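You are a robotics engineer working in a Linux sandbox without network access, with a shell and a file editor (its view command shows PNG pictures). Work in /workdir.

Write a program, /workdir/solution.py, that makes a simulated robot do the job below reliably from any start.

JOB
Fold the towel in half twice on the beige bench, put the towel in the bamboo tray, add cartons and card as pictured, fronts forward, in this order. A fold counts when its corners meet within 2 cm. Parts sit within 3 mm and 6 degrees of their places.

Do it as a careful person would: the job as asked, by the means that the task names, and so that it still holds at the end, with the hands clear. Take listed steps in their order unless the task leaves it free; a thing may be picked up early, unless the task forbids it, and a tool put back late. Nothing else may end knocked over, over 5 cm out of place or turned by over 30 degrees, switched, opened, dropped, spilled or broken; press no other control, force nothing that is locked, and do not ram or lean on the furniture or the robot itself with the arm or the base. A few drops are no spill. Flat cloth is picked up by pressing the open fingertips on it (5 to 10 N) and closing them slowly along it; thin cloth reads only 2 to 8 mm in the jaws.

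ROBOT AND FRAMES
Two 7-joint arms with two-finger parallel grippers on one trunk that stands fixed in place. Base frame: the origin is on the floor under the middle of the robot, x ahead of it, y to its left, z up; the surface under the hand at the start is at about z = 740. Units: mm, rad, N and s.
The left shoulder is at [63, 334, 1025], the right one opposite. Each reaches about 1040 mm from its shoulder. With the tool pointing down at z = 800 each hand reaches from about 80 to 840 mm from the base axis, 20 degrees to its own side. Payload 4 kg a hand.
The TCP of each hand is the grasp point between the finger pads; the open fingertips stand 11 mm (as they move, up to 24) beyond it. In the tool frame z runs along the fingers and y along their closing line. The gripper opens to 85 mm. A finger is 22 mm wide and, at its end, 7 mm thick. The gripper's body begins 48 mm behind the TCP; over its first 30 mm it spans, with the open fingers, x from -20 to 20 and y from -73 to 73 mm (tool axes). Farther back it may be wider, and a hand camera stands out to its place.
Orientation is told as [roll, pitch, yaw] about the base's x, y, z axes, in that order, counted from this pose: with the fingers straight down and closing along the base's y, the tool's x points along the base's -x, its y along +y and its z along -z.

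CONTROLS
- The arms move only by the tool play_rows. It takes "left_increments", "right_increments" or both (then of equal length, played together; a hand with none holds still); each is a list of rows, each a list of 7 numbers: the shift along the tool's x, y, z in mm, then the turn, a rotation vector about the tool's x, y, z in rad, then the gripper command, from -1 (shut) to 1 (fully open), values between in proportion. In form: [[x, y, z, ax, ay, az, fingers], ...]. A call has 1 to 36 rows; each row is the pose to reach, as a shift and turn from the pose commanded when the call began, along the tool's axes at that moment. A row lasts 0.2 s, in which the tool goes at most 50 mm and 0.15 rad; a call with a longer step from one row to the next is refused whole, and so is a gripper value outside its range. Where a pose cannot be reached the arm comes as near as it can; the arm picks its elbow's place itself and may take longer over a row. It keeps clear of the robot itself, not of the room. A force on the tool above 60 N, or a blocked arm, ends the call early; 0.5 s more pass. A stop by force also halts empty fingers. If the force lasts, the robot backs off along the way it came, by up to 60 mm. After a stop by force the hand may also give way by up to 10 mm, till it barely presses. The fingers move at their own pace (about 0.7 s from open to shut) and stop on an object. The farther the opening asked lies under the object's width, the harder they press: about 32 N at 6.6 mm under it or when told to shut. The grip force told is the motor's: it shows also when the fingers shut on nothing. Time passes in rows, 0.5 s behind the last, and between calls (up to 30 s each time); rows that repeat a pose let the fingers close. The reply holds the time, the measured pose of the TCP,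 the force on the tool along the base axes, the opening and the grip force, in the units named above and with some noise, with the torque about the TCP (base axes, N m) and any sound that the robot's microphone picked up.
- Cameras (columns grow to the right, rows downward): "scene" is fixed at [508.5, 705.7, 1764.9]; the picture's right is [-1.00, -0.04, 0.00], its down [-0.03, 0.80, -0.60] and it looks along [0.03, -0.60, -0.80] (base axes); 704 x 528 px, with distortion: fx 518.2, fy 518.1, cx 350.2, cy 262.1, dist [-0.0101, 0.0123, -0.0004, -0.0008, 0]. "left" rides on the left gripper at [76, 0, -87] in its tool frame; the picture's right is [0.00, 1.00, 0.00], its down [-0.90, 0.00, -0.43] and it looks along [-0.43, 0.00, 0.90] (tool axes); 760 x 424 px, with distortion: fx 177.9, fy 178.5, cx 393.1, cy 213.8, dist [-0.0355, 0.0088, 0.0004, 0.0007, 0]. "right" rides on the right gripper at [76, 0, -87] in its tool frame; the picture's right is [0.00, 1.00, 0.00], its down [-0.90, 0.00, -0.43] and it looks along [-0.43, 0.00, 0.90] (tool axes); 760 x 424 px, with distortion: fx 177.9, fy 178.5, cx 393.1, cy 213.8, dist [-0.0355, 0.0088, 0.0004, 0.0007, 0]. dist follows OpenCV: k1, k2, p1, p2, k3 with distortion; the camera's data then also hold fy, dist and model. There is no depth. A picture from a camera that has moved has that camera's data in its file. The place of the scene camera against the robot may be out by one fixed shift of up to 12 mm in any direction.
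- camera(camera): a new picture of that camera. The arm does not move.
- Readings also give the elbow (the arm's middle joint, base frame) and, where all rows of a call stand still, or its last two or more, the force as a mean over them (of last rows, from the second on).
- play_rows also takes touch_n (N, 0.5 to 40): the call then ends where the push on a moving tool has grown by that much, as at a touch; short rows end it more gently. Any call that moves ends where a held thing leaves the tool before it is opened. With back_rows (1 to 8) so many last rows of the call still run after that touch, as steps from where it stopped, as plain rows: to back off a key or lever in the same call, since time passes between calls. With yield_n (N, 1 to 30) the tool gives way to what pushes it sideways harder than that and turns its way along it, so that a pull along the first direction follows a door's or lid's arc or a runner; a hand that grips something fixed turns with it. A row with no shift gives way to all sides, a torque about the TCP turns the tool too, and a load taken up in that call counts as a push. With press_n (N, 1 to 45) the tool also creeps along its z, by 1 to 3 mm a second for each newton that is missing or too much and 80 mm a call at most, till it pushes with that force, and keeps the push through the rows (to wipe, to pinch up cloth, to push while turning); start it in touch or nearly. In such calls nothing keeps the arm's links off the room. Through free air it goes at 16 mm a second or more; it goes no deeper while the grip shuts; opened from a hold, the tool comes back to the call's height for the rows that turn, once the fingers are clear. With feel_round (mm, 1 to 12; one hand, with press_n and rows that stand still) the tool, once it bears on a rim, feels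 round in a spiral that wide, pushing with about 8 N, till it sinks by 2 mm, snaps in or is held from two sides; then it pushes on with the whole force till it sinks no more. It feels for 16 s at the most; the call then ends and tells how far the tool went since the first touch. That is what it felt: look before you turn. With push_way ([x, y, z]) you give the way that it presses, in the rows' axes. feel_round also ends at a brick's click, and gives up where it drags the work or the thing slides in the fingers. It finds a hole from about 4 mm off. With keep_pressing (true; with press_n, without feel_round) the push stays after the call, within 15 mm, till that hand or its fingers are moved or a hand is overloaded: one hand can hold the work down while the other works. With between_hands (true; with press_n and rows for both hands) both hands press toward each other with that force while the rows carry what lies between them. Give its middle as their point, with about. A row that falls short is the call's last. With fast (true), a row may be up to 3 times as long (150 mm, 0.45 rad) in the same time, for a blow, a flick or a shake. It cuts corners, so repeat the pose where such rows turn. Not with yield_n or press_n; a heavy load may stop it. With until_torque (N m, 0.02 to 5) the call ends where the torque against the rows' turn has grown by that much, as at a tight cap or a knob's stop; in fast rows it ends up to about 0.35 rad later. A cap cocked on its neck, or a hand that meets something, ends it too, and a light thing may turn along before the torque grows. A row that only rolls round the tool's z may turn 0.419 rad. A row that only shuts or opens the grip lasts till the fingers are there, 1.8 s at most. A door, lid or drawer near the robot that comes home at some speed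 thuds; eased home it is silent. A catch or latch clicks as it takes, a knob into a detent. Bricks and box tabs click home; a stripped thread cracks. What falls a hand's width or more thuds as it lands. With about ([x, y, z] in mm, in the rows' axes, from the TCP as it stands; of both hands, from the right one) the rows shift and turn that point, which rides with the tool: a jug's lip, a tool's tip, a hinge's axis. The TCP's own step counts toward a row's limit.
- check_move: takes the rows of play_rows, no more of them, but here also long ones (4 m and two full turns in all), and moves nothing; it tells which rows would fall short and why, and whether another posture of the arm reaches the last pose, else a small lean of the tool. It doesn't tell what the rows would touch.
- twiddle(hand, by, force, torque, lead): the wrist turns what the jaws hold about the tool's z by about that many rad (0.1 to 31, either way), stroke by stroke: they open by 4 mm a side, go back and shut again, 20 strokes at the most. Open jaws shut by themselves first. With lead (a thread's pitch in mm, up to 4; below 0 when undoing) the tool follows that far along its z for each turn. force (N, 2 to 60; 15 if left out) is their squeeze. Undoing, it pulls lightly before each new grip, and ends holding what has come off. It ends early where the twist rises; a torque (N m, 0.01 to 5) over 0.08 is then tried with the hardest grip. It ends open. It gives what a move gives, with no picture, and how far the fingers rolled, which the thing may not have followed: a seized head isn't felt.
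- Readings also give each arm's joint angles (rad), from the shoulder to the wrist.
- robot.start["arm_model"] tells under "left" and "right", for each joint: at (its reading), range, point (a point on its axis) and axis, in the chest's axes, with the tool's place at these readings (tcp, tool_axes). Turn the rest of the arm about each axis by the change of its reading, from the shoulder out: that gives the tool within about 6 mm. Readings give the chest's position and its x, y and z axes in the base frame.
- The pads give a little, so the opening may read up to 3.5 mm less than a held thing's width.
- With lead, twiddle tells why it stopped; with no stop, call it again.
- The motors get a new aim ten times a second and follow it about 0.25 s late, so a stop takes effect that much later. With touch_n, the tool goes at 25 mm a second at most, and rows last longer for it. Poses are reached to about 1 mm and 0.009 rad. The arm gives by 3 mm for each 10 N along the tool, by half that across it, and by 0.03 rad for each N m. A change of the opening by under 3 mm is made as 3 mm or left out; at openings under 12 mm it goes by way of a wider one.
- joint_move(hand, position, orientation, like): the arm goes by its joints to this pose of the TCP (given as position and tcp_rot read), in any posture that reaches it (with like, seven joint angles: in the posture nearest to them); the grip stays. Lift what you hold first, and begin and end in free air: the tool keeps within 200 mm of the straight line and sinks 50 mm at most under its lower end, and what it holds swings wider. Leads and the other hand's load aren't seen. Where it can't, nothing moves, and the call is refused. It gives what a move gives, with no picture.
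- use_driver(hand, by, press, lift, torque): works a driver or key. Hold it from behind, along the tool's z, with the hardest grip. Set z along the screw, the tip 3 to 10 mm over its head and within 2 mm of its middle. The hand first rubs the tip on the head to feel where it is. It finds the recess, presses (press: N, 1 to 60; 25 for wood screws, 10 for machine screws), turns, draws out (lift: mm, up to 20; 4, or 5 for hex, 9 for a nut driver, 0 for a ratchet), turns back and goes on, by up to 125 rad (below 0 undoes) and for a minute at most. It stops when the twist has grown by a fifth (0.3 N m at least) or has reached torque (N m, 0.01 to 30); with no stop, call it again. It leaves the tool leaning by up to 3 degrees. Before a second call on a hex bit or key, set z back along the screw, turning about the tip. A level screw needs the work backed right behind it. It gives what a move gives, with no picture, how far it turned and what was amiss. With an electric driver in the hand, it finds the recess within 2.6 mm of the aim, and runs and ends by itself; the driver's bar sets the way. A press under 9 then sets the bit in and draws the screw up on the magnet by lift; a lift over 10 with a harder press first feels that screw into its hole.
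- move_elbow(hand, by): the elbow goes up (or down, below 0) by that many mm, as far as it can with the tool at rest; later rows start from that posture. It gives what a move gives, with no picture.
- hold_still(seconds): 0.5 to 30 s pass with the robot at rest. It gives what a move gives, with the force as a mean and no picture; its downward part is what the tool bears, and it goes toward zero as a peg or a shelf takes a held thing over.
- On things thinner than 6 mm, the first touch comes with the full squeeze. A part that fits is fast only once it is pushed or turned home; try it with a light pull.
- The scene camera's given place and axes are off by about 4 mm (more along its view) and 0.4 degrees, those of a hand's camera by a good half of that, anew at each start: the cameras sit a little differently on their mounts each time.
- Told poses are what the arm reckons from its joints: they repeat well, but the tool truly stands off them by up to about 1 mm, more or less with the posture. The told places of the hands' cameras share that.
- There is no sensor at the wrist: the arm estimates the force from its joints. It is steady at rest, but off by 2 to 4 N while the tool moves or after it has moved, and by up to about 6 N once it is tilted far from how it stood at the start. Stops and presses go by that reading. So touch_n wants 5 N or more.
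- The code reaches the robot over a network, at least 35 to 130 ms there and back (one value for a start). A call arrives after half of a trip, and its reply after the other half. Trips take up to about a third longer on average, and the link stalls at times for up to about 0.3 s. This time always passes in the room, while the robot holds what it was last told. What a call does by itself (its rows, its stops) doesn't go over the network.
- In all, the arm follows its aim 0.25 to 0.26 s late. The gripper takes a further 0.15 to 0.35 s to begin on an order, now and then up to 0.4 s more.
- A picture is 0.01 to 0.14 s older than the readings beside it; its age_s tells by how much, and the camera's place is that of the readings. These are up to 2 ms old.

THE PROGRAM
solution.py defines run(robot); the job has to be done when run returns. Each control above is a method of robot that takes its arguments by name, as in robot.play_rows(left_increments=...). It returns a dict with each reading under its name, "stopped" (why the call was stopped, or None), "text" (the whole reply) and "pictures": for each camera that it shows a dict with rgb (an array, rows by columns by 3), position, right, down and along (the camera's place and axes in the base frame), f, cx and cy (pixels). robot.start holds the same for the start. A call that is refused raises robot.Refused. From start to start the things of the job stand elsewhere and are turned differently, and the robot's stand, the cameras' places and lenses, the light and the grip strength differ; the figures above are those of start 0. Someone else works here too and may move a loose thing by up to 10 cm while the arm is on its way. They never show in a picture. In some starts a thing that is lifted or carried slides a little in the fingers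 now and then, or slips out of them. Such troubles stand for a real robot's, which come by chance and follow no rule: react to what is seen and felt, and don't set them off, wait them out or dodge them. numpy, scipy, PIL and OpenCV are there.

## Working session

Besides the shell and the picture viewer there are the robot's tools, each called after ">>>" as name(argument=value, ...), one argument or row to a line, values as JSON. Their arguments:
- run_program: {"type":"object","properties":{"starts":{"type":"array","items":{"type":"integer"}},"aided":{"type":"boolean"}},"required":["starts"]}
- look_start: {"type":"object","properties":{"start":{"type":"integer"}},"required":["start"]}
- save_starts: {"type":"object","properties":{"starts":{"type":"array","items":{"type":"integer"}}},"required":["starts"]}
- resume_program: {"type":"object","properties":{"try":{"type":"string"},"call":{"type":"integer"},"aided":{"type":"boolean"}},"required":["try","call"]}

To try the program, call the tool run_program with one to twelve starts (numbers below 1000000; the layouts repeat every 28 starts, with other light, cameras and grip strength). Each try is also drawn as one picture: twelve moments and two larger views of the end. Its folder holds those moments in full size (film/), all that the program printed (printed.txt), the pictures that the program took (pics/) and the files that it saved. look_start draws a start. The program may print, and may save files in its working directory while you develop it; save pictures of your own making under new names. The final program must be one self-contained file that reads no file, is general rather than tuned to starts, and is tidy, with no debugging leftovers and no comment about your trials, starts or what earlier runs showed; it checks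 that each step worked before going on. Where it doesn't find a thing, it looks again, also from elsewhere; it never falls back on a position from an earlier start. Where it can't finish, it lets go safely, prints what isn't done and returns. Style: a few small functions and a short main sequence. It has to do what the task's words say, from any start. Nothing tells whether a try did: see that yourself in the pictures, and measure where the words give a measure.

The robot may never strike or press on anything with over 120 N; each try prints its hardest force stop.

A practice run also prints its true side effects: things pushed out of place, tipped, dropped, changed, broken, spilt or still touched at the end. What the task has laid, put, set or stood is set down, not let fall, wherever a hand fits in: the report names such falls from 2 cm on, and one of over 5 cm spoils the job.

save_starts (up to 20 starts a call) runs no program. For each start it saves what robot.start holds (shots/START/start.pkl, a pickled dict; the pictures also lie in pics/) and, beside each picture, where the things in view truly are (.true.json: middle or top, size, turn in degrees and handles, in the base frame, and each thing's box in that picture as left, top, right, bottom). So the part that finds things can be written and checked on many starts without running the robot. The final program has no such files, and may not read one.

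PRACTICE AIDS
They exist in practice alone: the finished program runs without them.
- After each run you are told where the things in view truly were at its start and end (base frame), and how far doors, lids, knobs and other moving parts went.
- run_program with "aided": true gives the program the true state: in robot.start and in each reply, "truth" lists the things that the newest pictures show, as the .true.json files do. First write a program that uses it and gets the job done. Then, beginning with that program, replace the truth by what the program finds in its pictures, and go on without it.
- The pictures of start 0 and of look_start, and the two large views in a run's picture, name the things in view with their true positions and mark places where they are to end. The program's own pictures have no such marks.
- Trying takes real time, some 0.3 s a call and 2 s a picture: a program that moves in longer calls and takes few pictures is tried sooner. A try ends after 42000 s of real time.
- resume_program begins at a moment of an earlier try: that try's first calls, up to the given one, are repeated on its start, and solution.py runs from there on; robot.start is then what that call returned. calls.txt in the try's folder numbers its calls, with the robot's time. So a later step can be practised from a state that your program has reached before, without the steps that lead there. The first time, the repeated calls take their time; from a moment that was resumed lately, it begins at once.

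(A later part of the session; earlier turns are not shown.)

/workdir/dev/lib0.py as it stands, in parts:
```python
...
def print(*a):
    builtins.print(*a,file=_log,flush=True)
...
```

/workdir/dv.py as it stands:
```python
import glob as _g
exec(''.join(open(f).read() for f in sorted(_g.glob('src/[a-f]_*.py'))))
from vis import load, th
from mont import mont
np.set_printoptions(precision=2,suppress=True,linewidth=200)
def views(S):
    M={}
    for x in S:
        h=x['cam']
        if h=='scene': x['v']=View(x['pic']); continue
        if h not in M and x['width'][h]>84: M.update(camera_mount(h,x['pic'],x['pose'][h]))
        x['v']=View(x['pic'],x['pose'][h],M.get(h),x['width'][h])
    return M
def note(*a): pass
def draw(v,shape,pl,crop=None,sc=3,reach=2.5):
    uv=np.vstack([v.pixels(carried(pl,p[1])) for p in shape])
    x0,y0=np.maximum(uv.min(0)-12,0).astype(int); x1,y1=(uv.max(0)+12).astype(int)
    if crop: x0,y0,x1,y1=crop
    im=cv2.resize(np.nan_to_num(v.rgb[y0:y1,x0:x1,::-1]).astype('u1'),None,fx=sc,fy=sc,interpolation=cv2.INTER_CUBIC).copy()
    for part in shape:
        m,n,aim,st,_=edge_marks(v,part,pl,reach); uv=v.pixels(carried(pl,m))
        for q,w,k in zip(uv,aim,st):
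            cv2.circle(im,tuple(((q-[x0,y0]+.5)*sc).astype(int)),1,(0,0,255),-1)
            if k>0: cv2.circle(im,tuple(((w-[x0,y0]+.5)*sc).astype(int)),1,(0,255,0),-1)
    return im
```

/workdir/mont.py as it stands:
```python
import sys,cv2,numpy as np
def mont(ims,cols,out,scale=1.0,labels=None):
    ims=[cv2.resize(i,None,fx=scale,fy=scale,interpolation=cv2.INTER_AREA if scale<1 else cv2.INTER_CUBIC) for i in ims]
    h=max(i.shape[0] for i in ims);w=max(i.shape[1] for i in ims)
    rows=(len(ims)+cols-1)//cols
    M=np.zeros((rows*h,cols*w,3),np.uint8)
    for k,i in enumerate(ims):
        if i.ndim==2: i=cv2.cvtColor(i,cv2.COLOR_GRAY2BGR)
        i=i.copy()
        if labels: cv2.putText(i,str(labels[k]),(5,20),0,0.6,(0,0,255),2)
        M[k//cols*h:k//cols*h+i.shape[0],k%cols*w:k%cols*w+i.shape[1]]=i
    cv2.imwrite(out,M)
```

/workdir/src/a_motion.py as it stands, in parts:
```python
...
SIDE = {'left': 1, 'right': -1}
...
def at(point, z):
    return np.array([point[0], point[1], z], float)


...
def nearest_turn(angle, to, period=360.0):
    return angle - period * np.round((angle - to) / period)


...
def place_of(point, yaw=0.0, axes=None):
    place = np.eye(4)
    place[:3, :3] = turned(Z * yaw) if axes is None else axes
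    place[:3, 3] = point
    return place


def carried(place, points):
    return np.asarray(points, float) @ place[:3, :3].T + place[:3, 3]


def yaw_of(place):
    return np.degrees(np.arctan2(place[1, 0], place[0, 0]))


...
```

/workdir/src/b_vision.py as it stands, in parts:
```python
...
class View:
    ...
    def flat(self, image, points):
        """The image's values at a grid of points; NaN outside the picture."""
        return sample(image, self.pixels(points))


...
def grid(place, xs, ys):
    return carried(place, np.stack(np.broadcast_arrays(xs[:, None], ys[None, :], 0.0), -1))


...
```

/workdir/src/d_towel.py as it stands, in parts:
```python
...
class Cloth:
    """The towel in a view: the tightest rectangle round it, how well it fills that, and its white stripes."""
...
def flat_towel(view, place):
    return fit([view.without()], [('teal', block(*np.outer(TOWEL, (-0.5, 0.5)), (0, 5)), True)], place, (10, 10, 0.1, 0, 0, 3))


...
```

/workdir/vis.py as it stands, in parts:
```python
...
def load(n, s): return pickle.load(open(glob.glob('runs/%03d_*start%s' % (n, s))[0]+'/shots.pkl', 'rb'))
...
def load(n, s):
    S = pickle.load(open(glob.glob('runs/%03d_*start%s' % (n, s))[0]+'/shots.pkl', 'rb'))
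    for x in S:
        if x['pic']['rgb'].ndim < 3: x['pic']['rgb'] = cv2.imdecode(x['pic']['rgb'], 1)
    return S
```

View /workdir/v/m.png

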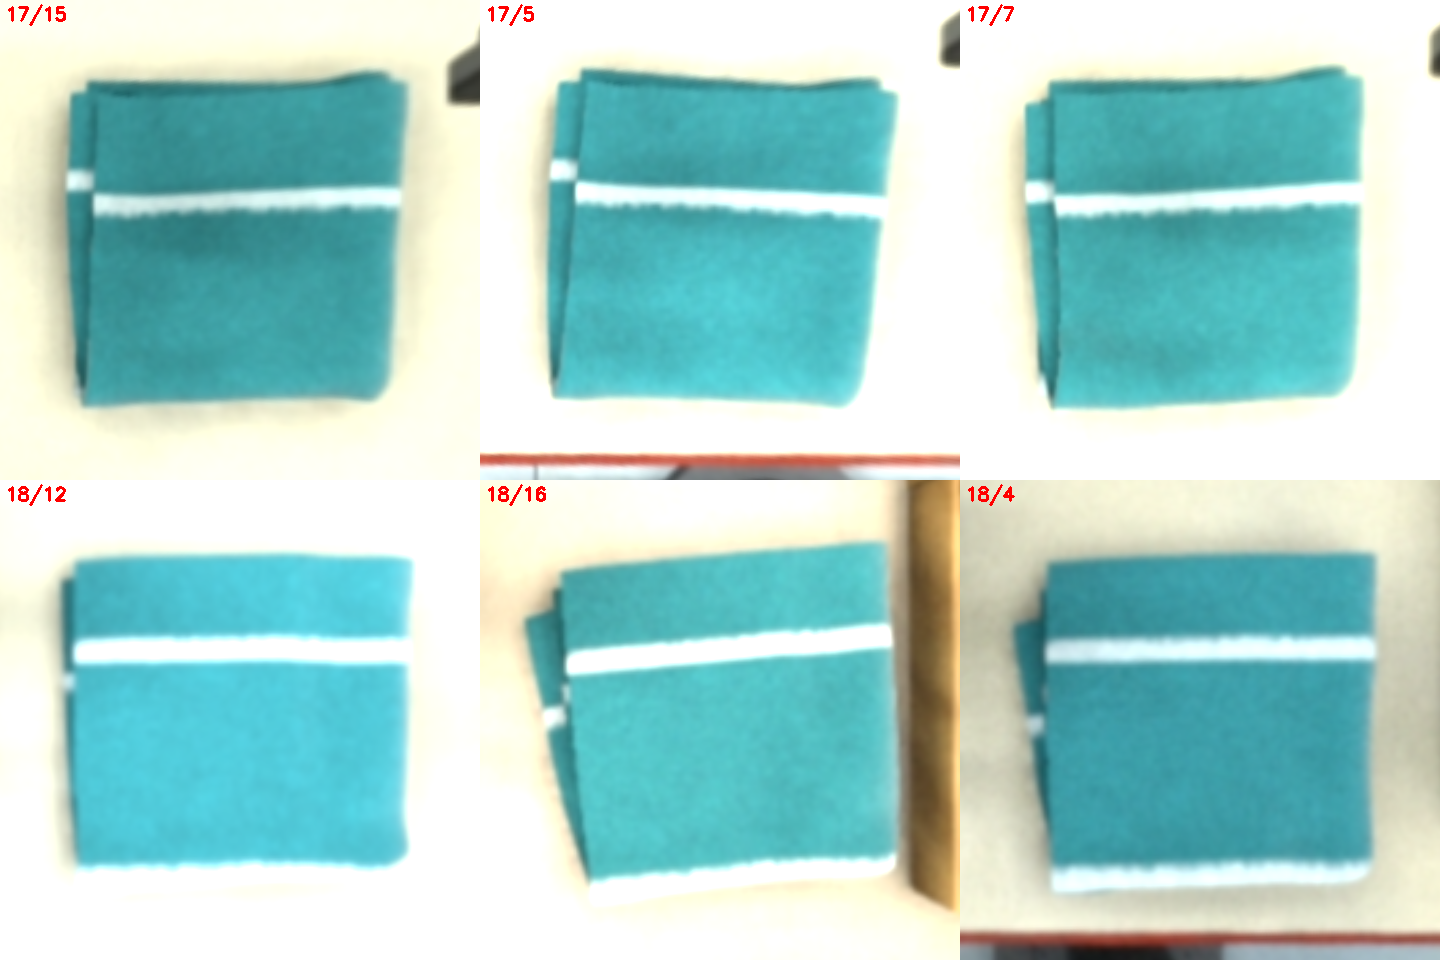

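```bash
cd /workdir && for n in 011 012 013; do echo "#### $n"; for d in $(grep -H '^variant' runs/${n}_*/log.txt | sort -t' ' -k2n | cut -d: -f1); do grep -h -E '^variant|^end2|^end3|^pinch3' $d | cut -c1-100 | sed 's/Sun.*//' | tr '\n' ' '; echo; done; done; sed -n 1,60p dev/e9.py | cut -c1-200 | tail -32
```

```text
#### 011
variant 0  end2 GAP 22 rel [[-8, 4, 24], [0, 0, 3], [6, 1, 10], [-10, -14, 15]] top 772.0 sides [151, 147, 167, pinch3 GAP 22 rel [[-15, 5, 29], [0, 0, 3], [5, 0, 11], [-14, -12, 19]] top 785.0 sides [139, 105, 1 end3 GAP 49 rel [[49, 2, 24], [0, 0, 8], [10, -3, 8], [45, -14, 20]] top 800.0 sides [151, 116, 132, 
variant 1  end2 GAP 22 rel [[-2, 1, 24], [0, 0, 3], [7, 2, 9], [-6, -16, 14]] top 773.0 sides [152, 149, 149, 1 pinch3 GAP 20 rel [[-9, -1, 30], [0, 0, 3], [6, 0, 10], [-9, -13, 18]] top 777.0 sides [153, 142, 11 end3 GAP 65 rel [[64, -9, 26], [0, 0, 8], [16, -10, 8], [58, -28, 12]] top 796.0 sides [152, 128, 13 
variant 2  end2 GAP 25 rel [[-11, -3, 25], [0, 0, 3], [6, 1, 10], [-11, -18, 15]] top 784.0 sides [160, 151, 15 pinch3 GAP 28 rel [[-11, 11, 24], [0, 0, 3], [6, -2, 9], [-21, -9, 16]] top 786.0 sides [157, 141, 1 end3 GAP 49 rel [[-17, -28, 41], [0, 0, 8], [0, -32, 13], [-37, -32, 21]] top 802.0 sides [153, 125, 
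variant 3  end2 GAP 185 rel [[45, 179, 4], [0, 0, 3], [7, 2, 10], [-30, 95, 29]] top 786.0 sides [174, 153, 158 pinch3 GAP 152 rel [[41, 146, 3], [0, 0, 3], [8, 3, 9], [-55, 83, 10]] top 793.0 sides [140, 138, 13 end3 GAP 124 rel [[50, 110, 10], [0, 0, 8], [-1, -3, 13], [7, 82, 42]] top 808.0 sides [149, 96, 190 
variant 4  end2 GAP 18 rel [[-6, 11, 24], [0, 0, 3], [7, 1, 9], [-7, -7, 16]] top 771.0 sides [152, 155, 159, 1 pinch3 GAP 22 rel [[-3, 15, 24], [0, 0, 3], [7, 1, 9], [-7, -7, 16]] top 774.0 sides [134, 153, 159, end3 GAP 139 rel [[77, -87, 12], [0, 0, 8], [28, -121, 26], [77, -116, 8]] top 801.0 sides [144, 143 
variant 5  end2 GAP 21 rel [[-5, 14, 24], [0, 0, 3], [7, 1, 10], [-8, -7, 16]] top 772.0 sides [151, 151, 159,  pinch3 GAP 23 rel [[-4, 16, 24], [0, 0, 3], [6, 1, 9], [-8, -7, 16]] top 774.0 sides [117, 150, 159, end3 GAP 116 rel [[32, -88, 18], [0, 0, 8], [-6, -116, 11], [0, -114, 12]] top 801.0 sides [154, 132 
variant 6  end2 GAP 25 rel [[-2, 10, 6], [0, 0, 10], [-4, 6, 21], [3, 25, 3]] top 793.0 sides [154, 153, 133, 1 pinch3 GAP 24 rel [[0, 10, 7], [0, 0, 12], [-6, 7, 22], [6, 23, 5]] top 792.0 sides [140, 79, 161, 1 end3 GAP 86 rel [[-8, 6, 8], [0, 0, 13], [-2, 2, 21], [-76, 40, 7]] top 802.0 sides [158, 133, 121,  
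variant 7  end2 GAP 28 rel [[-4, 9, 4], [0, 0, 8], [-5, 6, 20], [0, 28, 4]] top 789.0 sides [156, 154, 132, 167 pinch3 GAP 24 rel [[-5, 7, 9], [0, 0, 15], [-12, 1, 24], [-1, 22, 6]] top 787.0 sides [157, 148, 95, end3 GAP 40 rel [[-9, 6, 8], [0, 0, 11], [11, 8, 17], [-25, 26, 8]] top 798.0 sides [159, 144, 121,  
variant 8  end2 GAP 30 rel [[7, 12, 8], [0, 0, 10], [12, 13, 21], [17, 25, 5]] top 777.0 sides [154, 152, 144,  pinch3 GAP 25 rel [[10, 7, 3], [0, 0, 3], [25, -2, 18], [19, 9, 5]] top 787.0 sides [144, 139, 120,  end3 GAP 31 rel [[8, 15, 8], [0, 0, 8], [28, 9, 21], [16, 27, 8]] top 796.0 sides [157, 124, 156, 11 
variant 9  end2 GAP 29 rel [[0, 10, 5], [0, 0, 8], [3, 4, 18], [6, 28, 4]] top 780.0 sides [154, 155, 131, 168] pinch3 GAP 28 rel [[-1, 9, 5], [0, 0, 8], [4, 6, 20], [3, 28, 4]] top 801.0 sides [137, 126, 114, 14 end3 GAP 45 rel [[-23, 13, 8], [0, 0, 8], [2, 1, 13], [-35, 27, 7]] top 800.0 sides [148, 148, 128,  
variant 10  end2 GAP 79 rel [[50, 46, 10], [0, 0, 3], [37, 24, 9], [57, 54, 4]] top 771.0 sides [155, 153, 154,  pinch3 GAP 80 rel [[53, 45, 10], [0, 0, 3], [44, 33, 12], [60, 53, 4]] top 786.0 sides [149, 157, 14 end3 GAP 122 rel [[3, 95, 7], [0, 0, 13], [39, 34, 8], [26, 119, 7]] top 814.0 sides [149, 108, 131, 
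variant 11  end2 GAP 33 rel [[1, 12, 8], [0, 0, 13], [23, 24, 15], [-3, 15, 3]] top 776.0 sides [154, 153, 155,  pinch3 GAP 35 rel [[-1, 10, 8], [0, 0, 13], [21, 28, 16], [-4, 13, 3]] top 776.0 sides [111, 152, 16 end3 GAP 71 rel [[6, 4, 8], [0, 0, 15], [30, 24, 8], [-40, 15, 8]] top 783.0 sides [150, 141, 156, 1 
#### 012
variant 0  end2 GAP 17 rel [[0, -9, 31], [0, 0, 2], [0, -16, 17], [0, -17, 24]] top 774.0 sides [155, 155, 143, pinch3 GAP 18 rel [[-11, 3, 34], [0, 0, 3], [-15, -10, 20], [-15, -6, 28]] top 776.0 sides [157, 156 end3 GAP 110 rel [[51, -90, 34], [0, 0, 13], [49, -96, 11], [49, -98, 27]] top 783.0 sides [142, 133 
variant 1  end2 GAP 72 rel [[12, 39, 31], [0, 0, 2], [-6, -31, 9], [8, -11, 23]] top 796.0 sides [156, 155, 144 pinch3 GAP 46 rel [[-33, 23, 7], [0, 0, 3], [-21, -21, 4], [-16, -8, 28]] top 795.0 sides [156, 155, end3 GAP 132 rel [[11, -132, 24], [0, 0, 16], [23, -78, 8], [27, -114, 26]] top 799.0 sides [151, 14 
variant 2  end2 GAP 29 rel [[-5, 1, 21], [0, 0, 3], [-25, -14, 8], [-7, -2, 15]] top 770.0 sides [157, 155, 170 pinch3 GAP 22 rel [[-6, 11, 36], [0, 0, 3], [-19, -7, 13], [-11, 5, 33]] top 780.0 sides [159, 156,  end3 GAP 203 rel [[48, -194, 25], [0, 0, 3], [39, -182, 8], [32, -200, 16]] top 790.0 sides [159, 18 
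variant 3  end2 GAP 25 rel [[-8, -14, 27], [0, 0, 2], [-13, -21, 11], [-9, -14, 19]] top 771.0 sides [157, 144, pinch3 GAP 33 rel [[-22, -8, 38], [0, 0, 3], [-25, -22, 18], [-24, -10, 33]] top 780.0 sides [157, 1 end3 GAP 118 rel [[22, -116, 17], [0, 0, 8], [30, -73, 10], [18, -113, 8]] top 797.0 sides [154, 138 
variant 4  end2 GAP 35 rel [[-3, 0, 41], [0, 0, 2], [5, -34, 11], [4, -7, 23]] top 788.0 sides [158, 158, 144,  pinch3 GAP 40 rel [[-8, 5, 46], [0, 0, 2], [3, -33, 7], [-6, -4, 32]] top 797.0 sides [151, 162, 117 end3 GAP 271 rel [[-6, -259, 45], [0, 0, 3], [-10, -271, 8], [11, -252, 37]] top 785.0 sides [194, 1 
variant 5  end2 GAP 171 rel [[-89, 108, 30], [0, 0, 3], [42, -2, 3], [-58, 96, 31]] top 796.0 sides [148, 153,  pinch3 GAP 166 rel [[-88, 105, 42], [0, 0, 3], [42, 1, 3], [-58, 98, 26]] top 791.0 sides [139, 143, end3 GAP 175 rel [[0, -167, 36], [0, 0, 7], [31, -34, 14], [36, -171, 42]] top 793.0 sides [126, 257 
variant 6  end2 GAP 35 rel [[5, -25, 27], [0, 0, 2], [14, -19, 15], [7, -34, 17]] top 775.0 sides [151, 147, 16 pinch3 GAP 19 rel [[8, -6, 40], [0, 0, 3], [19, -4, 24], [10, -12, 33]] top 780.0 sides [156, 118, 1 end3 GAP 31 rel [[-14, -21, 23], [0, 0, 8], [-10, -16, 13], [-14, -28, 13]] top 777.0 sides [153, 15 
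variant 7  end2 GAP 34 rel [[-22, -23, 22], [0, 0, 3], [-24, -24, 6], [-6, -13, 15]] top 771.0 sides [154, 150, pinch3 GAP 35 rel [[-27, -22, 31], [0, 0, 3], [-17, -19, 9], [-9, -5, 30]] top 778.0 sides [156, 151 end3 GAP 205 rel [[15, -204, 25], [0, 0, 3], [24, -183, 8], [29, -195, 21]] top 808.0 sides [76, 216 
variant 8  end2 GAP 30 rel [[-7, -6, 23], [0, 0, 3], [-26, -14, 8], [-4, -3, 13]] top 784.0 sides [156, 152, 17 pinch3 GAP 28 rel [[-10, 1, 37], [0, 0, 3], [-25, -12, 12], [-6, 2, 26]] top 788.0 sides [158, 153,  end3 GAP 291 rel [[45, -288, 34], [0, 0, 6], [45, -277, 8], [52, -281, 26]] top 788.0 sides [195, 17 
variant 9  end2 GAP 33 rel [[-7, 7, 22], [0, 0, 3], [-25, -15, 8], [-5, 11, 15]] top 785.0 sides [158, 156, 170 pinch3 GAP 26 rel [[-9, 15, 30], [0, 0, 3], [-25, -5, 14], [-13, 9, 18]] top 785.0 sides [157, 158,  end3 GAP 220 rel [[54, -213, 27], [0, 0, 5], [49, -208, 8], [51, -212, 20]] top 806.0 sides [158, 13 
variant 10  end2 GAP 37 rel [[-4, -7, 26], [0, 0, 2], [-6, -34, 10], [5, 1, 21]] top 774.0 sides [154, 163, 144, pinch3 GAP 31 rel [[-2, 2, 32], [0, 0, 2], [-5, -28, 8], [3, 2, 16]] top 776.0 sides [156, 166, 120, end3 GAP 140 rel [[51, -113, 27], [0, 0, 8], [36, -135, 12], [60, -103, 14]] top 785.0 sides [141, 1 
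variant 11  end2 GAP 141 rel [[-84, 53, 30], [0, 0, 3], [42, -1, 3], [41, -13, 11]] top 780.0 sides [147, 158, 1 pinch3 GAP 129 rel [[-69, 58, 23], [0, 0, 3], [46, 5, 7], [43, -6, 20]] top 782.0 sides [144, 125, 1 end3 GAP 106 rel [[2, -106, 36], [0, 0, 3], [36, -36, 3], [50, -49, 29]] top 809.0 sides [176, 90, 1 
#### 013
variant 0  end2 GAP 218 rel [[-45, 202, 3], [0, 0, 3], [-64, 208, 15], [-50, 209, 8]] top 773.0 sides [154, 163 pinch3 GAP 219 rel [[-17, 212, 3], [0, 0, 3], [-41, 215, 15], [-24, 218, 8]] top 787.0 sides [149, 1 end3 GAP 115 rel [[-56, 101, 44], [0, 0, 12], [-76, 81, 45], [-63, 88, 44]] top 800.0 sides [144, 11 
variant 1  end2 GAP 144 rel [[67, 124, 3], [0, 0, 35], [71, 55, 37], [68, 127, 9]] top 805.0 sides [158, 140, 1 pinch3 GAP 139 rel [[67, 118, 3], [0, 0, 33], [66, 44, 39], [67, 122, 9]] top 809.0 sides [156, 117, end3 GAP 23 rel [[-15, 18, 8], [0, 0, 26], [-7, 14, 19], [-13, 7, 14]] top 797.0 sides [152, 139, 13 
variant 2  end2 GAP 217 rel [[-39, 204, 3], [0, 0, 3], [-58, 209, 15], [-34, 204, 8]] top 774.0 sides [159, 161 pinch3 GAP 219 rel [[-20, 213, 3], [0, 0, 3], [-39, 216, 15], [-15, 213, 8]] top 782.0 sides [157, 1 end3 GAP 197 rel [[-95, 172, 51], [0, 0, 36], [-127, 151, 45], [-105, 161, 50]] top 794.0 sides [129 
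variant 3  end2 GAP 201 rel [[-52, 165, 3], [0, 0, 3], [-83, 183, 15], [-44, 165, 8]] top 778.0 sides [158, 166 pinch3 GAP 176 rel [[-34, 152, 3], [0, 0, 8], [-73, 160, 14], [-27, 151, 8]] top 786.0 sides [155, 1 end3 GAP 136 rel [[-43, 129, 49], [0, 0, 12], [-70, 106, 23], [-18, 91, 15]] top 800.0 sides [138, 1 
variant 4  end2 GAP 14 rel [[2, -1, 3], [0, 0, 22], [1, 12, 14], [9, 0, 8]] top 772.0 sides [151, 149, 159, 155 pinch3 GAP 14 rel [[6, 0, 3], [0, 0, 22], [2, 12, 14], [12, 2, 8]] top 785.0 sides [138, 124, 129, 1 end3 GAP 13 rel [[-2, 2, 8], [0, 0, 27], [1, 13, 19], [5, 4, 13]] top 782.0 sides [153, 140, 155, 15 
variant 5  end2 GAP 121 rel [[6, 113, 3], [0, 0, 33], [11, 120, 14], [13, 113, 8]] top 796.0 sides [157, 145, 1 pinch3 GAP 115 rel [[3, 109, 3], [0, 0, 34], [10, 115, 17], [10, 109, 8]] top 803.0 sides [125, 128, end3 GAP 46 rel [[-33, 32, 14], [0, 0, 23], [-14, 23, 18], [-21, 27, 14]] top 782.0 sides [158, 133, 
variant 6  end2 GAP 32 rel [[4, -24, 3], [0, 0, 18], [-1, 8, 6], [-1, -19, 7]] top 769.0 sides [152, 162, 155,  pinch3 GAP 32 rel [[2, -25, 3], [0, 0, 18], [0, 7, 3], [-3, -19, 6]] top 781.0 sides [153, 149, 110, end3 GAP 69 rel [[-65, -7, 8], [0, 0, 16], [3, 7, 8], [-20, -14, 8]] top 785.0 sides [155, 150, 140, 
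variant 7  end2 GAP 148 rel [[24, 145, 3], [0, 0, 37], [43, 77, 31], [29, 145, 8]] top 793.0 sides [159, 142, 1 pinch3 GAP 150 rel [[37, 144, 3], [0, 0, 37], [54, 70, 30], [42, 144, 8]] top 791.0 sides [159, 130, end3 GAP 149 rel [[-22, 147, 32], [0, 0, 36], [9, 97, 35], [-21, 145, 39]] top 797.0 sides [147, 147 
variant 8  end2 GAP 161 rel [[113, 109, 3], [0, 0, 31], [111, 38, 25], [120, 108, 8]] top 800.0 sides [140, 151 pinch3 GAP 165 rel [[115, 97, 3], [0, 0, 42], [121, 112, 10], [120, 96, 8]] top 785.0 sides [127, 13 end3 GAP 155 rel [[89, 120, 8], [0, 0, 49], [98, 120, 31], [95, 116, 13]] top 789.0 sides [150, 139, 
variant 9  end2 GAP 166 rel [[97, 77, 3], [0, 0, 35], [140, 81, 12], [144, 82, 3]] top 775.0 sides [150, 154, 1 pinch3 GAP 146 rel [[78, 72, 3], [0, 0, 45], [119, 80, 16], [121, 82, 4]] top 790.0 sides [139, 137, end3 GAP 155 rel [[92, 88, 9], [0, 0, 52], [129, 76, 23], [130, 84, 16]] top 797.0 sides [149, 118,  
variant 10  end2 GAP 40 rel [[11, -16, 3], [0, 0, 21], [1, 16, 7], [23, -18, 6]] top 773.0 sides [151, 153, 152, pinch3 GAP 43 rel [[13, -17, 3], [0, 0, 18], [2, 16, 3], [25, -20, 6]] top 780.0 sides [152, 121, 13 end3 GAP 43 rel [[25, -8, 8], [0, 0, 26], [2, 25, 9], [29, -9, 13]] top 799.0 sides [136, 125, 133,  
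variant 11  end2 GAP 33 rel [[23, -7, 3], [0, 0, 23], [-2, 15, 14], [23, -4, 9]] top 771.0 sides [178, 141, 154, pinch3 GAP 34 rel [[27, -4, 3], [0, 0, 23], [-1, 16, 14], [26, -1, 9]] top 778.0 sides [173, 131, 12 end3 GAP 26 rel [[21, 7, 8], [0, 0, 28], [-3, 17, 20], [20, 7, 14]] top 775.0 sides [158, 155, 148,  
    Lp=L-2*inn-20
    def arc(t):
        R=turn(u,al-(al+be)*min(1,t/T1),R0)
        return tcp(at(pc+s*Lp/2*(1-np.cos(t)),748+(Lp/2+hh)*np.sin(t)),R),R,0
    R=turn(u,-be,R0); end=tcp(at(e1-s*(inn+15+22),zr),R)
    path=[arc(t) for t in list(np.linspace(0.08,T1,16))+list(np.linspace(T1,2.5,10)[1:])]
    b.play({h:path+b.line(h,end,R,step=15,frm=path[-1])}); b.pic('scene','lay2'); b.pic('left','lay2')
    b.play({h:b.line(h,g=50,n=1)})
    b.go(h,b.cmd[h][0]+[0,0,100]+s*50,step=30)
    gap(b,'end2')
    NL,NR,FR,FL,c,u,v,yaw=frame(b.last)
    b.go(h,at(c+v*40,890),ori(yaw+270),85); b.pic('left','end2')
    b.go(h,[400,560,1000],ori(270))
    h='right'
    d=(-u-v)/2**.5; D=(-X-Y)/2**.5
    q,W,zc,mode=[(55,70,830,1),(55,70,850,1),(45,60,830,1),(65,80,835,1),(50,70,830,2),(55,70,830,0),(25,60,840,3),(45,50,830,1),(55,70,825,1),(45,60,830,2),(55,70,880,1),(40,55,825,2)][V]
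    if mode<2:
        pc=at(c+d*(110-q),762); R=ori(yaw-135); goal=tray+D*(110-q); RE=ori(-135)
    else:
        pc=at(c-v*(77-q),762); R=RE=ori(-180 if mode==2 else -90); goal=tray-Y*(77-q); R=turn(Z,yaw,R)
    b.go(h,at(pc,900),ori(-120)); grab(b,h,pc,R,W,10); z=b.cmd[h][0][2]; gap(b,'pinch3')
    if mode==0: pts=[(at(pc,800),R),(at(tray+X*30+Y*160,zc),ori(-120)),(at(tray+X*30+Y*100,zc),ori(-125)),(at(goal-D*30,zc),RE)]
    if mode==1: pts=[(at(pc,800),R),(at(tray+X*-10+Y*160,zc),ori(-100)),(at(tray+X*0+Y*90,zc),ori(-95)),(at(tray+X*0+Y*20,zc),ori(-110)),(at(goal-D*30,zc),RE)]
    if mode>=2: pts=[(at(pc,800),R),(at(tray+Y*170,zc),RE),(at(goal+Y*40,zc),RE)]
    P=via(b,h,pts+[(at(goal,z+8),RE)],15); n=len(P)
    b.play({h:P[:n*2//3]}); b.pic('scene','mid')
    b.play({h:P[n*2//3:]}); b.show('in',[h]); gap(b,'in')
    b.play({h:b.line(h,n=4)},press_n=4); b.play({h:[(*b.cmd[h],g) for g in (30,45,W)]},press_n=4)
    b.go(h,at(b.cmd[h][0],900),step=30)
    gap(b,'end3'); T=thing(b.last,'bamboo tray'); print('tray moved',np.array(T['centre'])-tray-[21,0,10])
    b.go(h,at(tray+Y*40,895),ori(-90),85); b.pic('right','end3')
    b.save(); print(time.time()-t00)
```

```bash
cd /workdir && cat > t_c.py <<'E'
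exec(open('dv.py').read())
for run,ss in ((18,(12,23,16,17,4,21,1,7,15,5,9)),):
  for s in ss:
    S=load(run,s); views(S)
    k=[i for i,x in enumerate(S) if x['tag']=='view:run'][:3]
    x=S[k[0]]; T=[t for t in x['truth']['things'] if t['name']=='towel'][0] if isinstance(x['truth'],dict) else [t for t in x['truth'] if t['name']=='towel'][0]
    O=np.array(T['own_corners'],float); c0=O.mean(0); d=(O[3]+O[2]-O[0]-O[1]); yaw=nearest_turn(np.degrees(np.arctan2(d[1],d[0])),0,90)
    true=place_of(at(c0,740),yaw)
    c=Cloth(x['v'],5); tw,sh=flat_towel(x['v'],c.place)
    out=[]
    for i,h in zip(k[1:],SIDE):
        p,q=flat_towel(S[i]['v'],tw); e=carried(np.linalg.inv(true),carried(p,[0,132*SIDE[h],0])); out.append('%s dx=%.1f dy=%.1f sh=%.2f'%(h[0],e[0],e[1]-132*SIDE[h],q))
    print(s,'true',c0[:2],'%.1f'%yaw,'first',tw[:2,3]-c0[:2],'%.1f'%(yaw_of(tw)-yaw),'%.2f'%sh,c.whole,'|',*out)
E
python3 t_c.py
```

```text
12 true [494.   146.25] -9.0 first [ 0.89 -2.  ] 0.4 0.97 False | l dx=0.1 dy=-2.5 sh=0.79 r dx=-1.4 dy=-0.8 sh=0.94
23 true [612.75 263.5 ] 2.2 first [-0.42 -5.93] -0.5 0.64 False | l dx=-3.3 dy=-9.5 sh=0.51 r dx=-2.1 dy=-0.5 sh=0.90
16 true [487.5  307.25] 15.8 first [-0.04 -2.02] 0.4 1.00 False | l dx=0.4 dy=-2.7 sh=0.67 r dx=2.0 dy=2.0 sh=0.62
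17 true [607.   210.25] -11.8 first [-1.69 -2.18] 0.1 0.99 False | l dx=-1.3 dy=-4.1 sh=0.52 r dx=-0.1 dy=1.2 sh=0.59
4 true [578.  143.5] 15.8 first [-0.67 -2.12] -0.2 0.98 False | l dx=-0.1 dy=-2.1 sh=0.82 r dx=-0.8 dy=0.4 sh=0.71
21 true [449.    75.25] 0.5 first [-2.23 -1.47] -0.2 0.95 True | l dx=-1.4 dy=-1.3 sh=0.69 r dx=1.0 dy=1.0 sh=0.56
1 true [524.25 121.5 ] 14.1 first [ 2.66 -2.45] -0.1 0.94 True | l dx=2.5 dy=-3.1 sh=0.69 r dx=2.6 dy=-1.3 sh=0.65
7 true [504.5 204.5] 11.8 first [1.3 0.5] 0.4 0.91 False | l dx=1.4 dy=0.1 sh=0.64 r dx=-0.1 dy=-0.5 sh=0.67
15 true [678.   185.75] -4.3 first [ 2.31 -2.09] -0.1 0.91 False | l dx=0.8 dy=-1.6 sh=0.69 r dx=3.9 dy=1.0 sh=0.95
5 true [650.5  209.75] 4.8 first [ 0.42 -2.29] -0.3 0.98 False | l dx=0.4 dy=-2.1 sh=0.71 r dx=-0.6 dy=-1.1 sh=0.91
9 true [494.75 117.75] 5.2 first [-1.12 -2.13] 0.1 0.99 True | l dx=-0.9 dy=-2.4 sh=0.73 r dx=-2.2 dy=0.8 sh=0.78
```

```bash
cd /workdir && for s in 018_start7 017_start7 018_start4; do echo == $s; awk '/^towel/{f=1} f{print} /GAP1/{exit}' runs/$s/log.txt | grep -v pic | sed 's/ q7=[^|]*|/ |/; s/ q7=.*//' | cut -c1-230; done
```

```text
== 018_start7
towel [505.8 205. ] 12.267129888943462 0.9058823529411766 [504.0, 204.0, 743.0]
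  [16] l [479,328,904,103,-22,-5] e=[-0.0,0.0,0.1,0.3,-0.1,0.1] F=[0.5,-0.9,1.3] w=85.1 ff=0.1 | r [533,81,906,-77,22,5] e=[0.7,-0.8,1.5,0.3,0.2,-0.0] F=[0.0,-0.6,0.2] w=85.1 ff=0.0
  [18] l [484,333,774,102,-21,-5] e=[0.6,0.1,0.2,0.2,0.1,-0.1] F=[0.7,0.4,0.0] w=31.9 ff=0.1 | r [534,78,773,-78,22,5] e=[-0.7,0.4,-0.3,-0.2,0.1,-0.1] F=[0.3,-2.3,0.6] w=31.9 ff=0.1
  [20] l [484,333,769,102,-21,-5] e=[-0.2,-0.1,-4.8,0.0,0.0,0.0] F=[0.2,0.2,7.5] w=31.9 ff=0.3 | r [536,79,769,-78,22,4] e=[1.1,1.2,-4.4,0.1,0.2,-0.1] F=[-0.6,-2.4,6.7] w=32.3 ff=0.1
  [22] l [483,332,770,102,-21,-5] e=[-0.2,-0.7,1.1,-0.2,-0.0,-0.3] F=[0.8,-0.1,7.0] w=4.0 ff=27.8 | r [535,80,770,-78,22,5] e=[-0.3,0.3,0.9,0.0,-0.0,0.1] F=[-0.9,-2.1,7.6] w=4.0 ff=27.6
> pinch = 4.00
  [26] l [664,268,932,85,-23,-26] e=[0.7,0.5,-4.8,0.4,0.1,0.4] F=[-0.5,-0.9,-0.2] w=3.5 ff=28.3 | r [662,6,932,-84,23,-26] e=[-0.4,-0.9,-5.4,0.1,-0.2,0.2] F=[-0.9,1.1,-0.1] w=3.5 ff=27.3
  [32] l [372,269,780,88,-22,-10] e=[1.6,1.7,-1.0,-0.2,0.4,-0.0] F=[1.3,-0.9,-0.2] w=3.5 ff=27.7 | r [371,8,781,-88,22,-10] e=[0.2,1.2,0.2,-0.1,-0.2,-0.4] F=[1.9,0.5,0.7] w=3.3 ff=28.1
  [36] l [345,267,795,90,-22,0] e=[-0.9,0.4,0.5,-0.0,-0.4,-0.3] F=[0.3,0.0,-2.3] w=29.7 ff=0.0 | r [346,7,795,-90,22,0] e=[-0.4,-0.1,0.6,-0.4,0.2,-0.0] F=[-0.8,-1.7,-0.3] w=30.4 ff=0.1
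  [37] l [346,268,915,90,-22,0] e=[0.9,0.4,-0.3,0.0,0.0,0.0] F=[0.5,0.1,-0.8] w=29.7 ff=0.1 | r [346,7,914,-90,22,0] e=[0.5,-0.3,-0.5,0.1,0.1,0.0] F=[-0.2,-0.2,-0.8] w=30.4 ff=0.0
  [39] r [356,-140,961,-45,0,0] e=[1.5,0.5,0.6,0.3,0.1,0.1] F=[0.0,0.7,0.1] w=85.1 ff=0.1 | l [415,241,920,90,-22,0] e=[0.1,-0.4,-0.7,-0.0,0.3,0.3] F=[0.4,1.2,-0.1] w=84.7 ff=0.1
cloth [416.5 132.4] -1.1 [165.2 330.8] 0.95 True
GAP1 top-bottom right [-13, -12, 6] left [11, -11, 4] at [486, 297, 743] top 756.0
== 017_start7
towel [506.4 204.3] 12.024439923585831 0.96875 [504.0, 204.0, 743.0]
strip [405. 173.] stretch [409, 445, 460, 578, 604, 615]
  [15] l [479,333,916,102,-21,-5] e=[0.0,1.2,0.2,-0.0,0.1,-0.1] F=[-0.1,-0.4,1.3] w=85.1 ff=0.1 | r [533,77,915,-78,21,5] e=[-0.4,0.8,-1.3,0.3,-0.2,0.3] F=[0.1,-1.2,-0.5] w=85.1 ff=0.0
# seen (array([505.8, 204.6]), np.float64(12.1), np.float64(0.78)) (array([504.3, 204.1]), np.float64(12.2), np.float64(0.71))
  [17] l [481,332,775,102,-21,-4] e=[0.5,-0.8,-0.2,0.1,0.1,0.1] F=[1.4,-0.1,0.2] w=31.9 ff=0.0 | r [534,76,776,-78,22,5] e=[-0.3,-0.4,0.5,-0.2,0.1,0.0] F=[0.7,-1.2,0.0] w=32.3 ff=0.0
  [19] l [481,332,768,102,-21,-5] e=[-0.1,-0.3,-6.6,0.1,0.0,-0.2] F=[-0.6,0.1,8.1] w=32.3 ff=0.1 | r [534,77,769,-78,22,4] e=[0.8,0.6,-6.9,-0.1,0.1,-0.3] F=[1.1,-1.7,5.9] w=32.3 ff=0.2
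  [25] l [481,332,769,102,-22,-5] e=[0.5,0.8,0.9,-0.1,-0.2,-0.0] F=[-1.0,0.2,7.3] w=5.5 ff=3.9 | r [535,78,769,-78,22,4] e=[0.8,0.6,0.7,0.3,0.2,-0.2] F=[1.4,-1.0,7.0] w=4.8 ff=6.2
> pinch = 4.80
  [28] l [672,302,934,84,-23,-26] e=[-0.8,-1.1,-2.6,-0.1,0.1,0.3] F=[-1.1,-0.1,0.1] w=4.8 ff=3.2 | r [672,43,933,-85,23,-26] e=[-1.0,0.7,-4.3,-0.1,-0.3,0.6] F=[-1.0,-0.8,0.1] w=4.4 ff=5.5
  [34] l [381,304,780,88,-22,-10] e=[0.5,-0.0,-0.7,-0.1,0.0,-0.2] F=[2.6,-1.1,0.2] w=4.8 ff=3.2 | r [382,42,779,-88,22,-10] e=[1.4,-0.9,-1.3,-0.0,-0.1,-0.5] F=[0.3,-0.9,1.4] w=4.4 ff=5.7
  [37] l [356,304,795,90,-22,0] e=[0.1,0.2,-0.5,0.1,-0.2,-0.3] F=[1.2,-0.3,-0.4] w=29.9 ff=0.0 | r [356,42,796,-90,22,0] e=[0.1,-0.4,0.4,0.3,0.1,0.3] F=[-0.3,0.0,-0.9] w=30.4 ff=0.1
  [38] l [357,304,915,90,-22,0] e=[0.5,-0.1,0.4,0.0,0.1,-0.1] F=[0.4,0.5,0.3] w=29.9 ff=0.0 | r [356,43,914,-90,22,0] e=[0.1,0.7,-0.7,0.0,-0.1,-0.1] F=[-0.5,0.3,-0.1] w=30.4 ff=0.1
  [43] r [339,-540,1020,-90,0,0] e=[-1.2,0.4,-0.5,-0.2,0.1,-0.0] F=[-0.5,-0.3,-1.2] w=85.1 ff=0.0 | l [406,212,979,90,0,0] e=[0.6,-0.6,-0.6,0.1,-0.2,0.2] F=[0.6,2.2,0.2] w=85.1 ff=0.1
  [49] l [405,164,961,270,0,0] e=[-0.2,0.6,0.6,-0.2,0.3,0.2] F=[0.3,1.6,-0.1] w=85.1 ff=0.2
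cloth [440.7 169.8] 0.3 [167.  325.2] 0.95 True
GAP1 top-bottom right [0, -5, 6] left [7, -4, 5] at [511, 334, 743] top 758.0
== 018_start4
towel [577.3 141.4] 15.642714739842155 0.9780219780219781 [578.0, 143.0, 743.0]
  [15] l [543,262,904,105,-21,-5] e=[0.0,-0.7,-0.6,-0.1,-0.3,0.5] F=[1.5,0.5,-0.1] w=85.1 ff=0.1 | r [612,18,905,-75,21,6] e=[1.1,-2.2,0.6,-0.5,-0.0,-0.3] F=[-0.6,-2.3,0.9] w=85.1 ff=0.2
  [18] l [546,268,773,106,-21,-6] e=[-0.5,0.7,-0.3,0.1,-0.1,-0.2] F=[0.8,0.1,1.6] w=31.7 ff=0.0 | r [616,21,773,-74,21,6] e=[-0.0,1.1,-0.5,0.3,-0.1,0.5] F=[-0.9,-0.9,1.8] w=32.0 ff=0.1
  [19] l [547,268,768,105,-21,-6] e=[0.8,0.1,-4.5,-0.1,-0.0,0.0] F=[-0.1,0.8,7.0] w=31.7 ff=0.7 | r [616,21,768,-74,21,6] e=[-0.3,0.5,-4.3,-0.0,0.0,-0.1] F=[-1.7,-0.4,5.8] w=32.0 ff=0.2
  [26] l [548,268,770,105,-21,-6] e=[0.4,-0.4,1.0,0.0,0.0,0.0] F=[1.1,-0.9,7.4] w=4.3 ff=5.6 | r [616,21,769,-74,21,6] e=[0.5,-0.3,0.8,0.2,0.3,-0.4] F=[-1.7,-0.5,6.8] w=4.9 ff=6.6
> pinch = 4.30
  [29] l [662,267,934,84,-22,-26] e=[-0.7,-0.6,-3.1,0.0,0.4,0.1] F=[0.2,-1.3,0.4] w=4.3 ff=5.1 | r [663,7,932,-85,23,-26] e=[-0.0,0.7,-4.7,-0.2,-0.3,0.2] F=[-1.3,-2.7,-1.2] w=4.3 ff=4.8
  [34] l [370,267,780,88,-22,-10] e=[-0.3,-0.7,-0.6,0.3,-0.1,-0.3] F=[2.0,-0.8,-0.2] w=4.3 ff=5.6 | r [370,6,780,-88,22,-9] e=[-0.4,-0.5,-0.3,0.1,-0.2,0.0] F=[-0.5,-1.9,-0.1] w=4.3 ff=4.7
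  [39] l [346,268,795,90,-22,0] e=[0.3,0.7,0.3,-0.3,0.1,0.1] F=[0.5,-1.1,0.9] w=30.4 ff=0.0 | r [347,7,795,-90,22,0] e=[0.8,0.3,0.9,-0.0,0.2,-0.0] F=[-1.2,-0.5,0.8] w=30.4 ff=0.1
  [40] l [347,267,915,90,-22,0] e=[0.5,-0.5,0.0,0.0,0.2,-0.1] F=[0.5,-1.5,-0.5] w=30.4 ff=0.0 | r [347,7,915,-90,22,0] e=[-0.2,-0.7,0.0,-0.0,-0.1,-0.2] F=[0.2,-2.1,0.4] w=30.4 ff=0.0
  [42] r [356,-140,960,-45,0,0] e=[0.6,0.4,-0.2,0.2,0.0,0.4] F=[-0.7,-1.7,-0.6] w=85.1 ff=0.2 | l [415,241,920,90,-22,0] e=[-0.3,-0.1,-0.5,0.2,-0.1,0.3] F=[0.1,0.0,1.1] w=85.1 ff=0.1
cloth [419.6 132.1] -0.3 [167.  328.1] 0.95 True
GAP1 top-bottom right [7, 4, 7] left [6, 2, 5] at [492, 292, 743] top 760.0
```

```bash
cd /workdir && cat > t_c.py <<'E'
exec(open('dv.py').read())
ims=[];lab=[]
for run,s in ((18,1),(18,7),(18,15),(18,5),(18,9),(18,4)):
    S=load(run,s); views(S)
    x=S[7]
    v=x['v']; c=Cloth(v,8)
    pts=grid(place_of(at(c.place[:3,3],750)),np.arange(120,-120,-.7),np.arange(190,-190,-.7))
    im=np.nan_to_num(v.flat(v.rgb,pts))[...,::-1]
    ims.append(np.clip(im*1.1,0,255).astype('u1')); lab.append('%d/%d'%(run,s))
mont(ims,3,'v/m.png',1,lab)
E
python3 t_c.py
```

```text
(no output)
```

View /workdir/v/m.png

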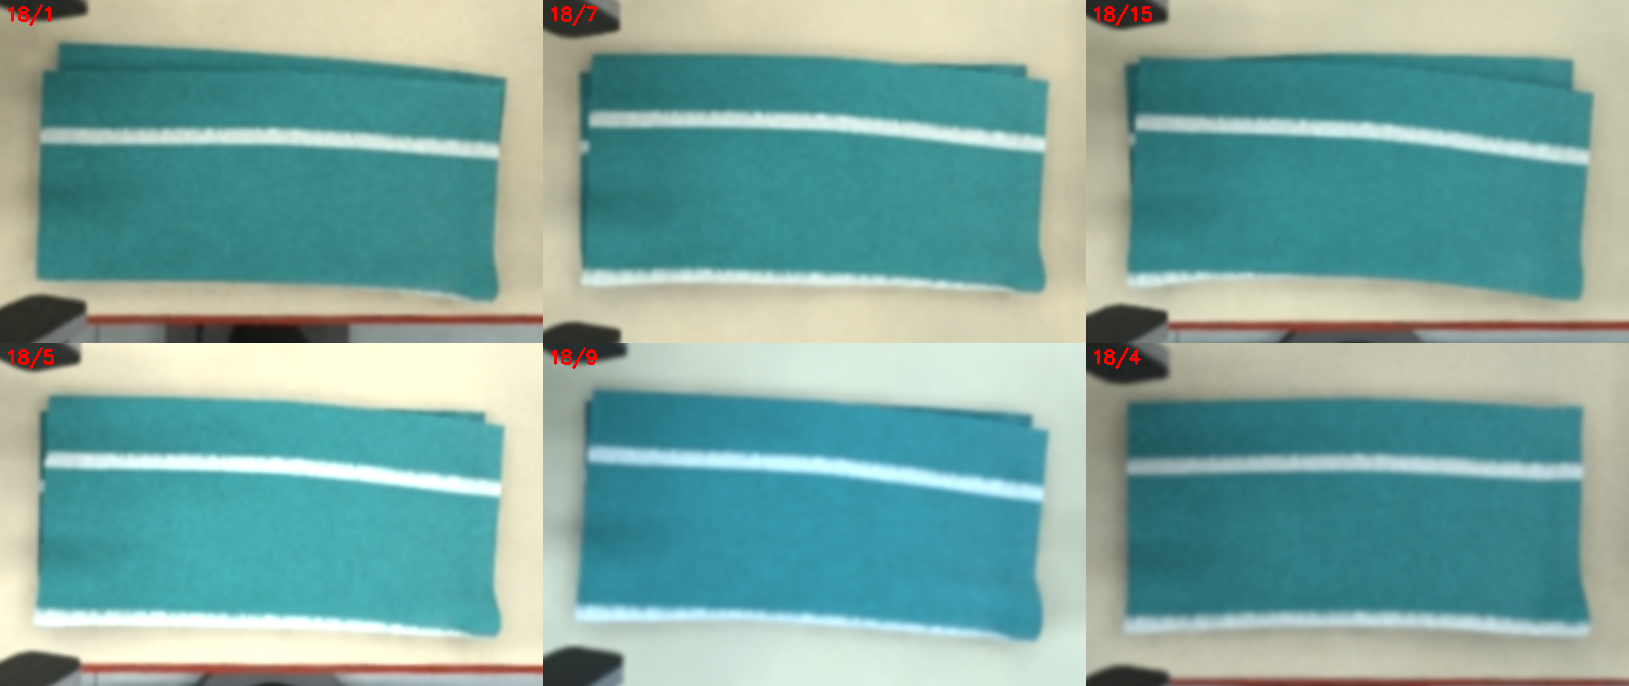

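```bash
cd /workdir && for r in 018 017; do for d in $(grep -H '^variant' runs/${r}_*/log.txt | sort -t' ' -k2n | cut -d: -f1); do grep -q GAP1 $d || continue; echo -n "${d:5:12} "; awk '/^towel/{f=1} f{print} /GAP1/{exit}' $d | grep -E "press_n" | python3 -c "
import sys,re
for l in sys.stdin: print(re.findall(r'^\s*\[(\d+)\]',l)[0], re.findall(r'w=([\d.]+) ff=([\d.]+)',l), end=' ')
" | tr -d "'"; grep GAP1 $d | cut -c16-60; done; done; grep -h -i 'grip\|network\|lag' runs/018_start7/calls.txt | head -3; sed -n 8,16p runs/018_start7/calls.txt | cut -c1-250
```

```text
018_start12/ 19 [(31.6, 0.9), (31.6, 0.3)] 22 [(3.5, 32.8), (3.5, 32.9)]  right [3, 3, 7] left [-3, 0, 6] at [494, 294
018_start23/ 13 [(32.9, 0.6), (32.0, 0.5)] 20 [(4.8, 8.6), (4.8, 5.5)]  right [5, 1, 6] left [5, -1, 5] at [532, 364
018_start16/ 13 [(32.4, 0.1), (32.0, 0.7)] 20 [(3.6, 31.3), (6.1, 7.3)]  right [7, 4, 7] left [-1, 4, 6] at [494, 357
018_start17/ 14 [(32.3, 0.2), (32.3, 0.4)] 16 [(32.3, 0.5), (32.3, 0.3)] 22 [(4.8, 7.9), (5.4, 5.0)]  right [4, 0, 6] left [6, -2, 5] at [541, 311
018_start4/l 19 [(31.7, 0.7), (32.0, 0.2)] 26 [(4.3, 5.6), (4.9, 6.6)]  right [7, 4, 7] left [6, 2, 5] at [492, 292,
018_start21/ 18 [(32.4, 0.5), (32.4, 0.4)] 20 [(32.9, 0.6), (32.4, 0.2)] 27 [(5.2, 5.2), (4.0, 26.6)]  right [2, -3, 6] left [6, -3, 5] at [487, 29
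018_start1/l 18 [(32.8, 1.2), (32.0, 0.3)] 25 [(4.8, 10.4), (4.8, 9.7)]  right [-6, 10, 7] left [-21, 10, 5] at [498,
018_start7/l 20 [(31.9, 0.3), (32.3, 0.1)] 22 [(4.0, 27.8), (4.0, 27.6)]  right [-13, -12, 6] left [11, -11, 4] at [48
018_start15/ 19 [(32.4, 1.1), (32.9, 0.1)] 27 [(5.2, 5.5), (6.0, 4.1)]  right [-25, -10, 6] left [3, -12, 6] at [637
018_start5/l 19 [(32.0, 0.8), (32.3, 0.4)] 26 [(5.0, 6.0), (5.0, 9.5)]  right [-11, -10, 6] left [10, -8, 4] at [633
018_start9/l 19 [(32.4, 0.2), (32.0, 0.7)] 26 [(4.8, 7.0), (6.4, 7.3)]  right [-13, -6, 6] left [6, -7, 5] at [489, 
017_start15/ 19 [(32.4, 0.1), (32.9, 0.7)] 26 [(4.8, 4.5), (5.2, 5.3)]  right [3, 1, 7] left [8, -1, 5] at [652, 356
017_start1/l 19 [(32.0, 1.0), (32.0, 0.4)] 25 [(4.8, 6.7), (4.4, 6.1)]  right [7, 1, 7] left [6, 0, 5] at [504, 331,
017_start5/l 20 [(32.3, 0.6), (32.3, 0.5)] 27 [(5.3, 5.4), (3.6, 32.7)]  right [3, -1, 6] left [7, -1, 5] at [641, 34
017_start7/l 19 [(32.3, 0.1), (32.3, 0.2)] 25 [(5.5, 3.9), (4.8, 6.2)]  right [0, -5, 6] left [7, -4, 5] at [511, 33
8 15.8 s play_rows
9 15.9 s camera
10 16.0 s camera
11 17.9 s play_rows
12 19.5 s play_rows
13 22.3 s play_rows
14 26.0 s play_rows
15 26.1 s camera
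16 32.0 s play_rows
```

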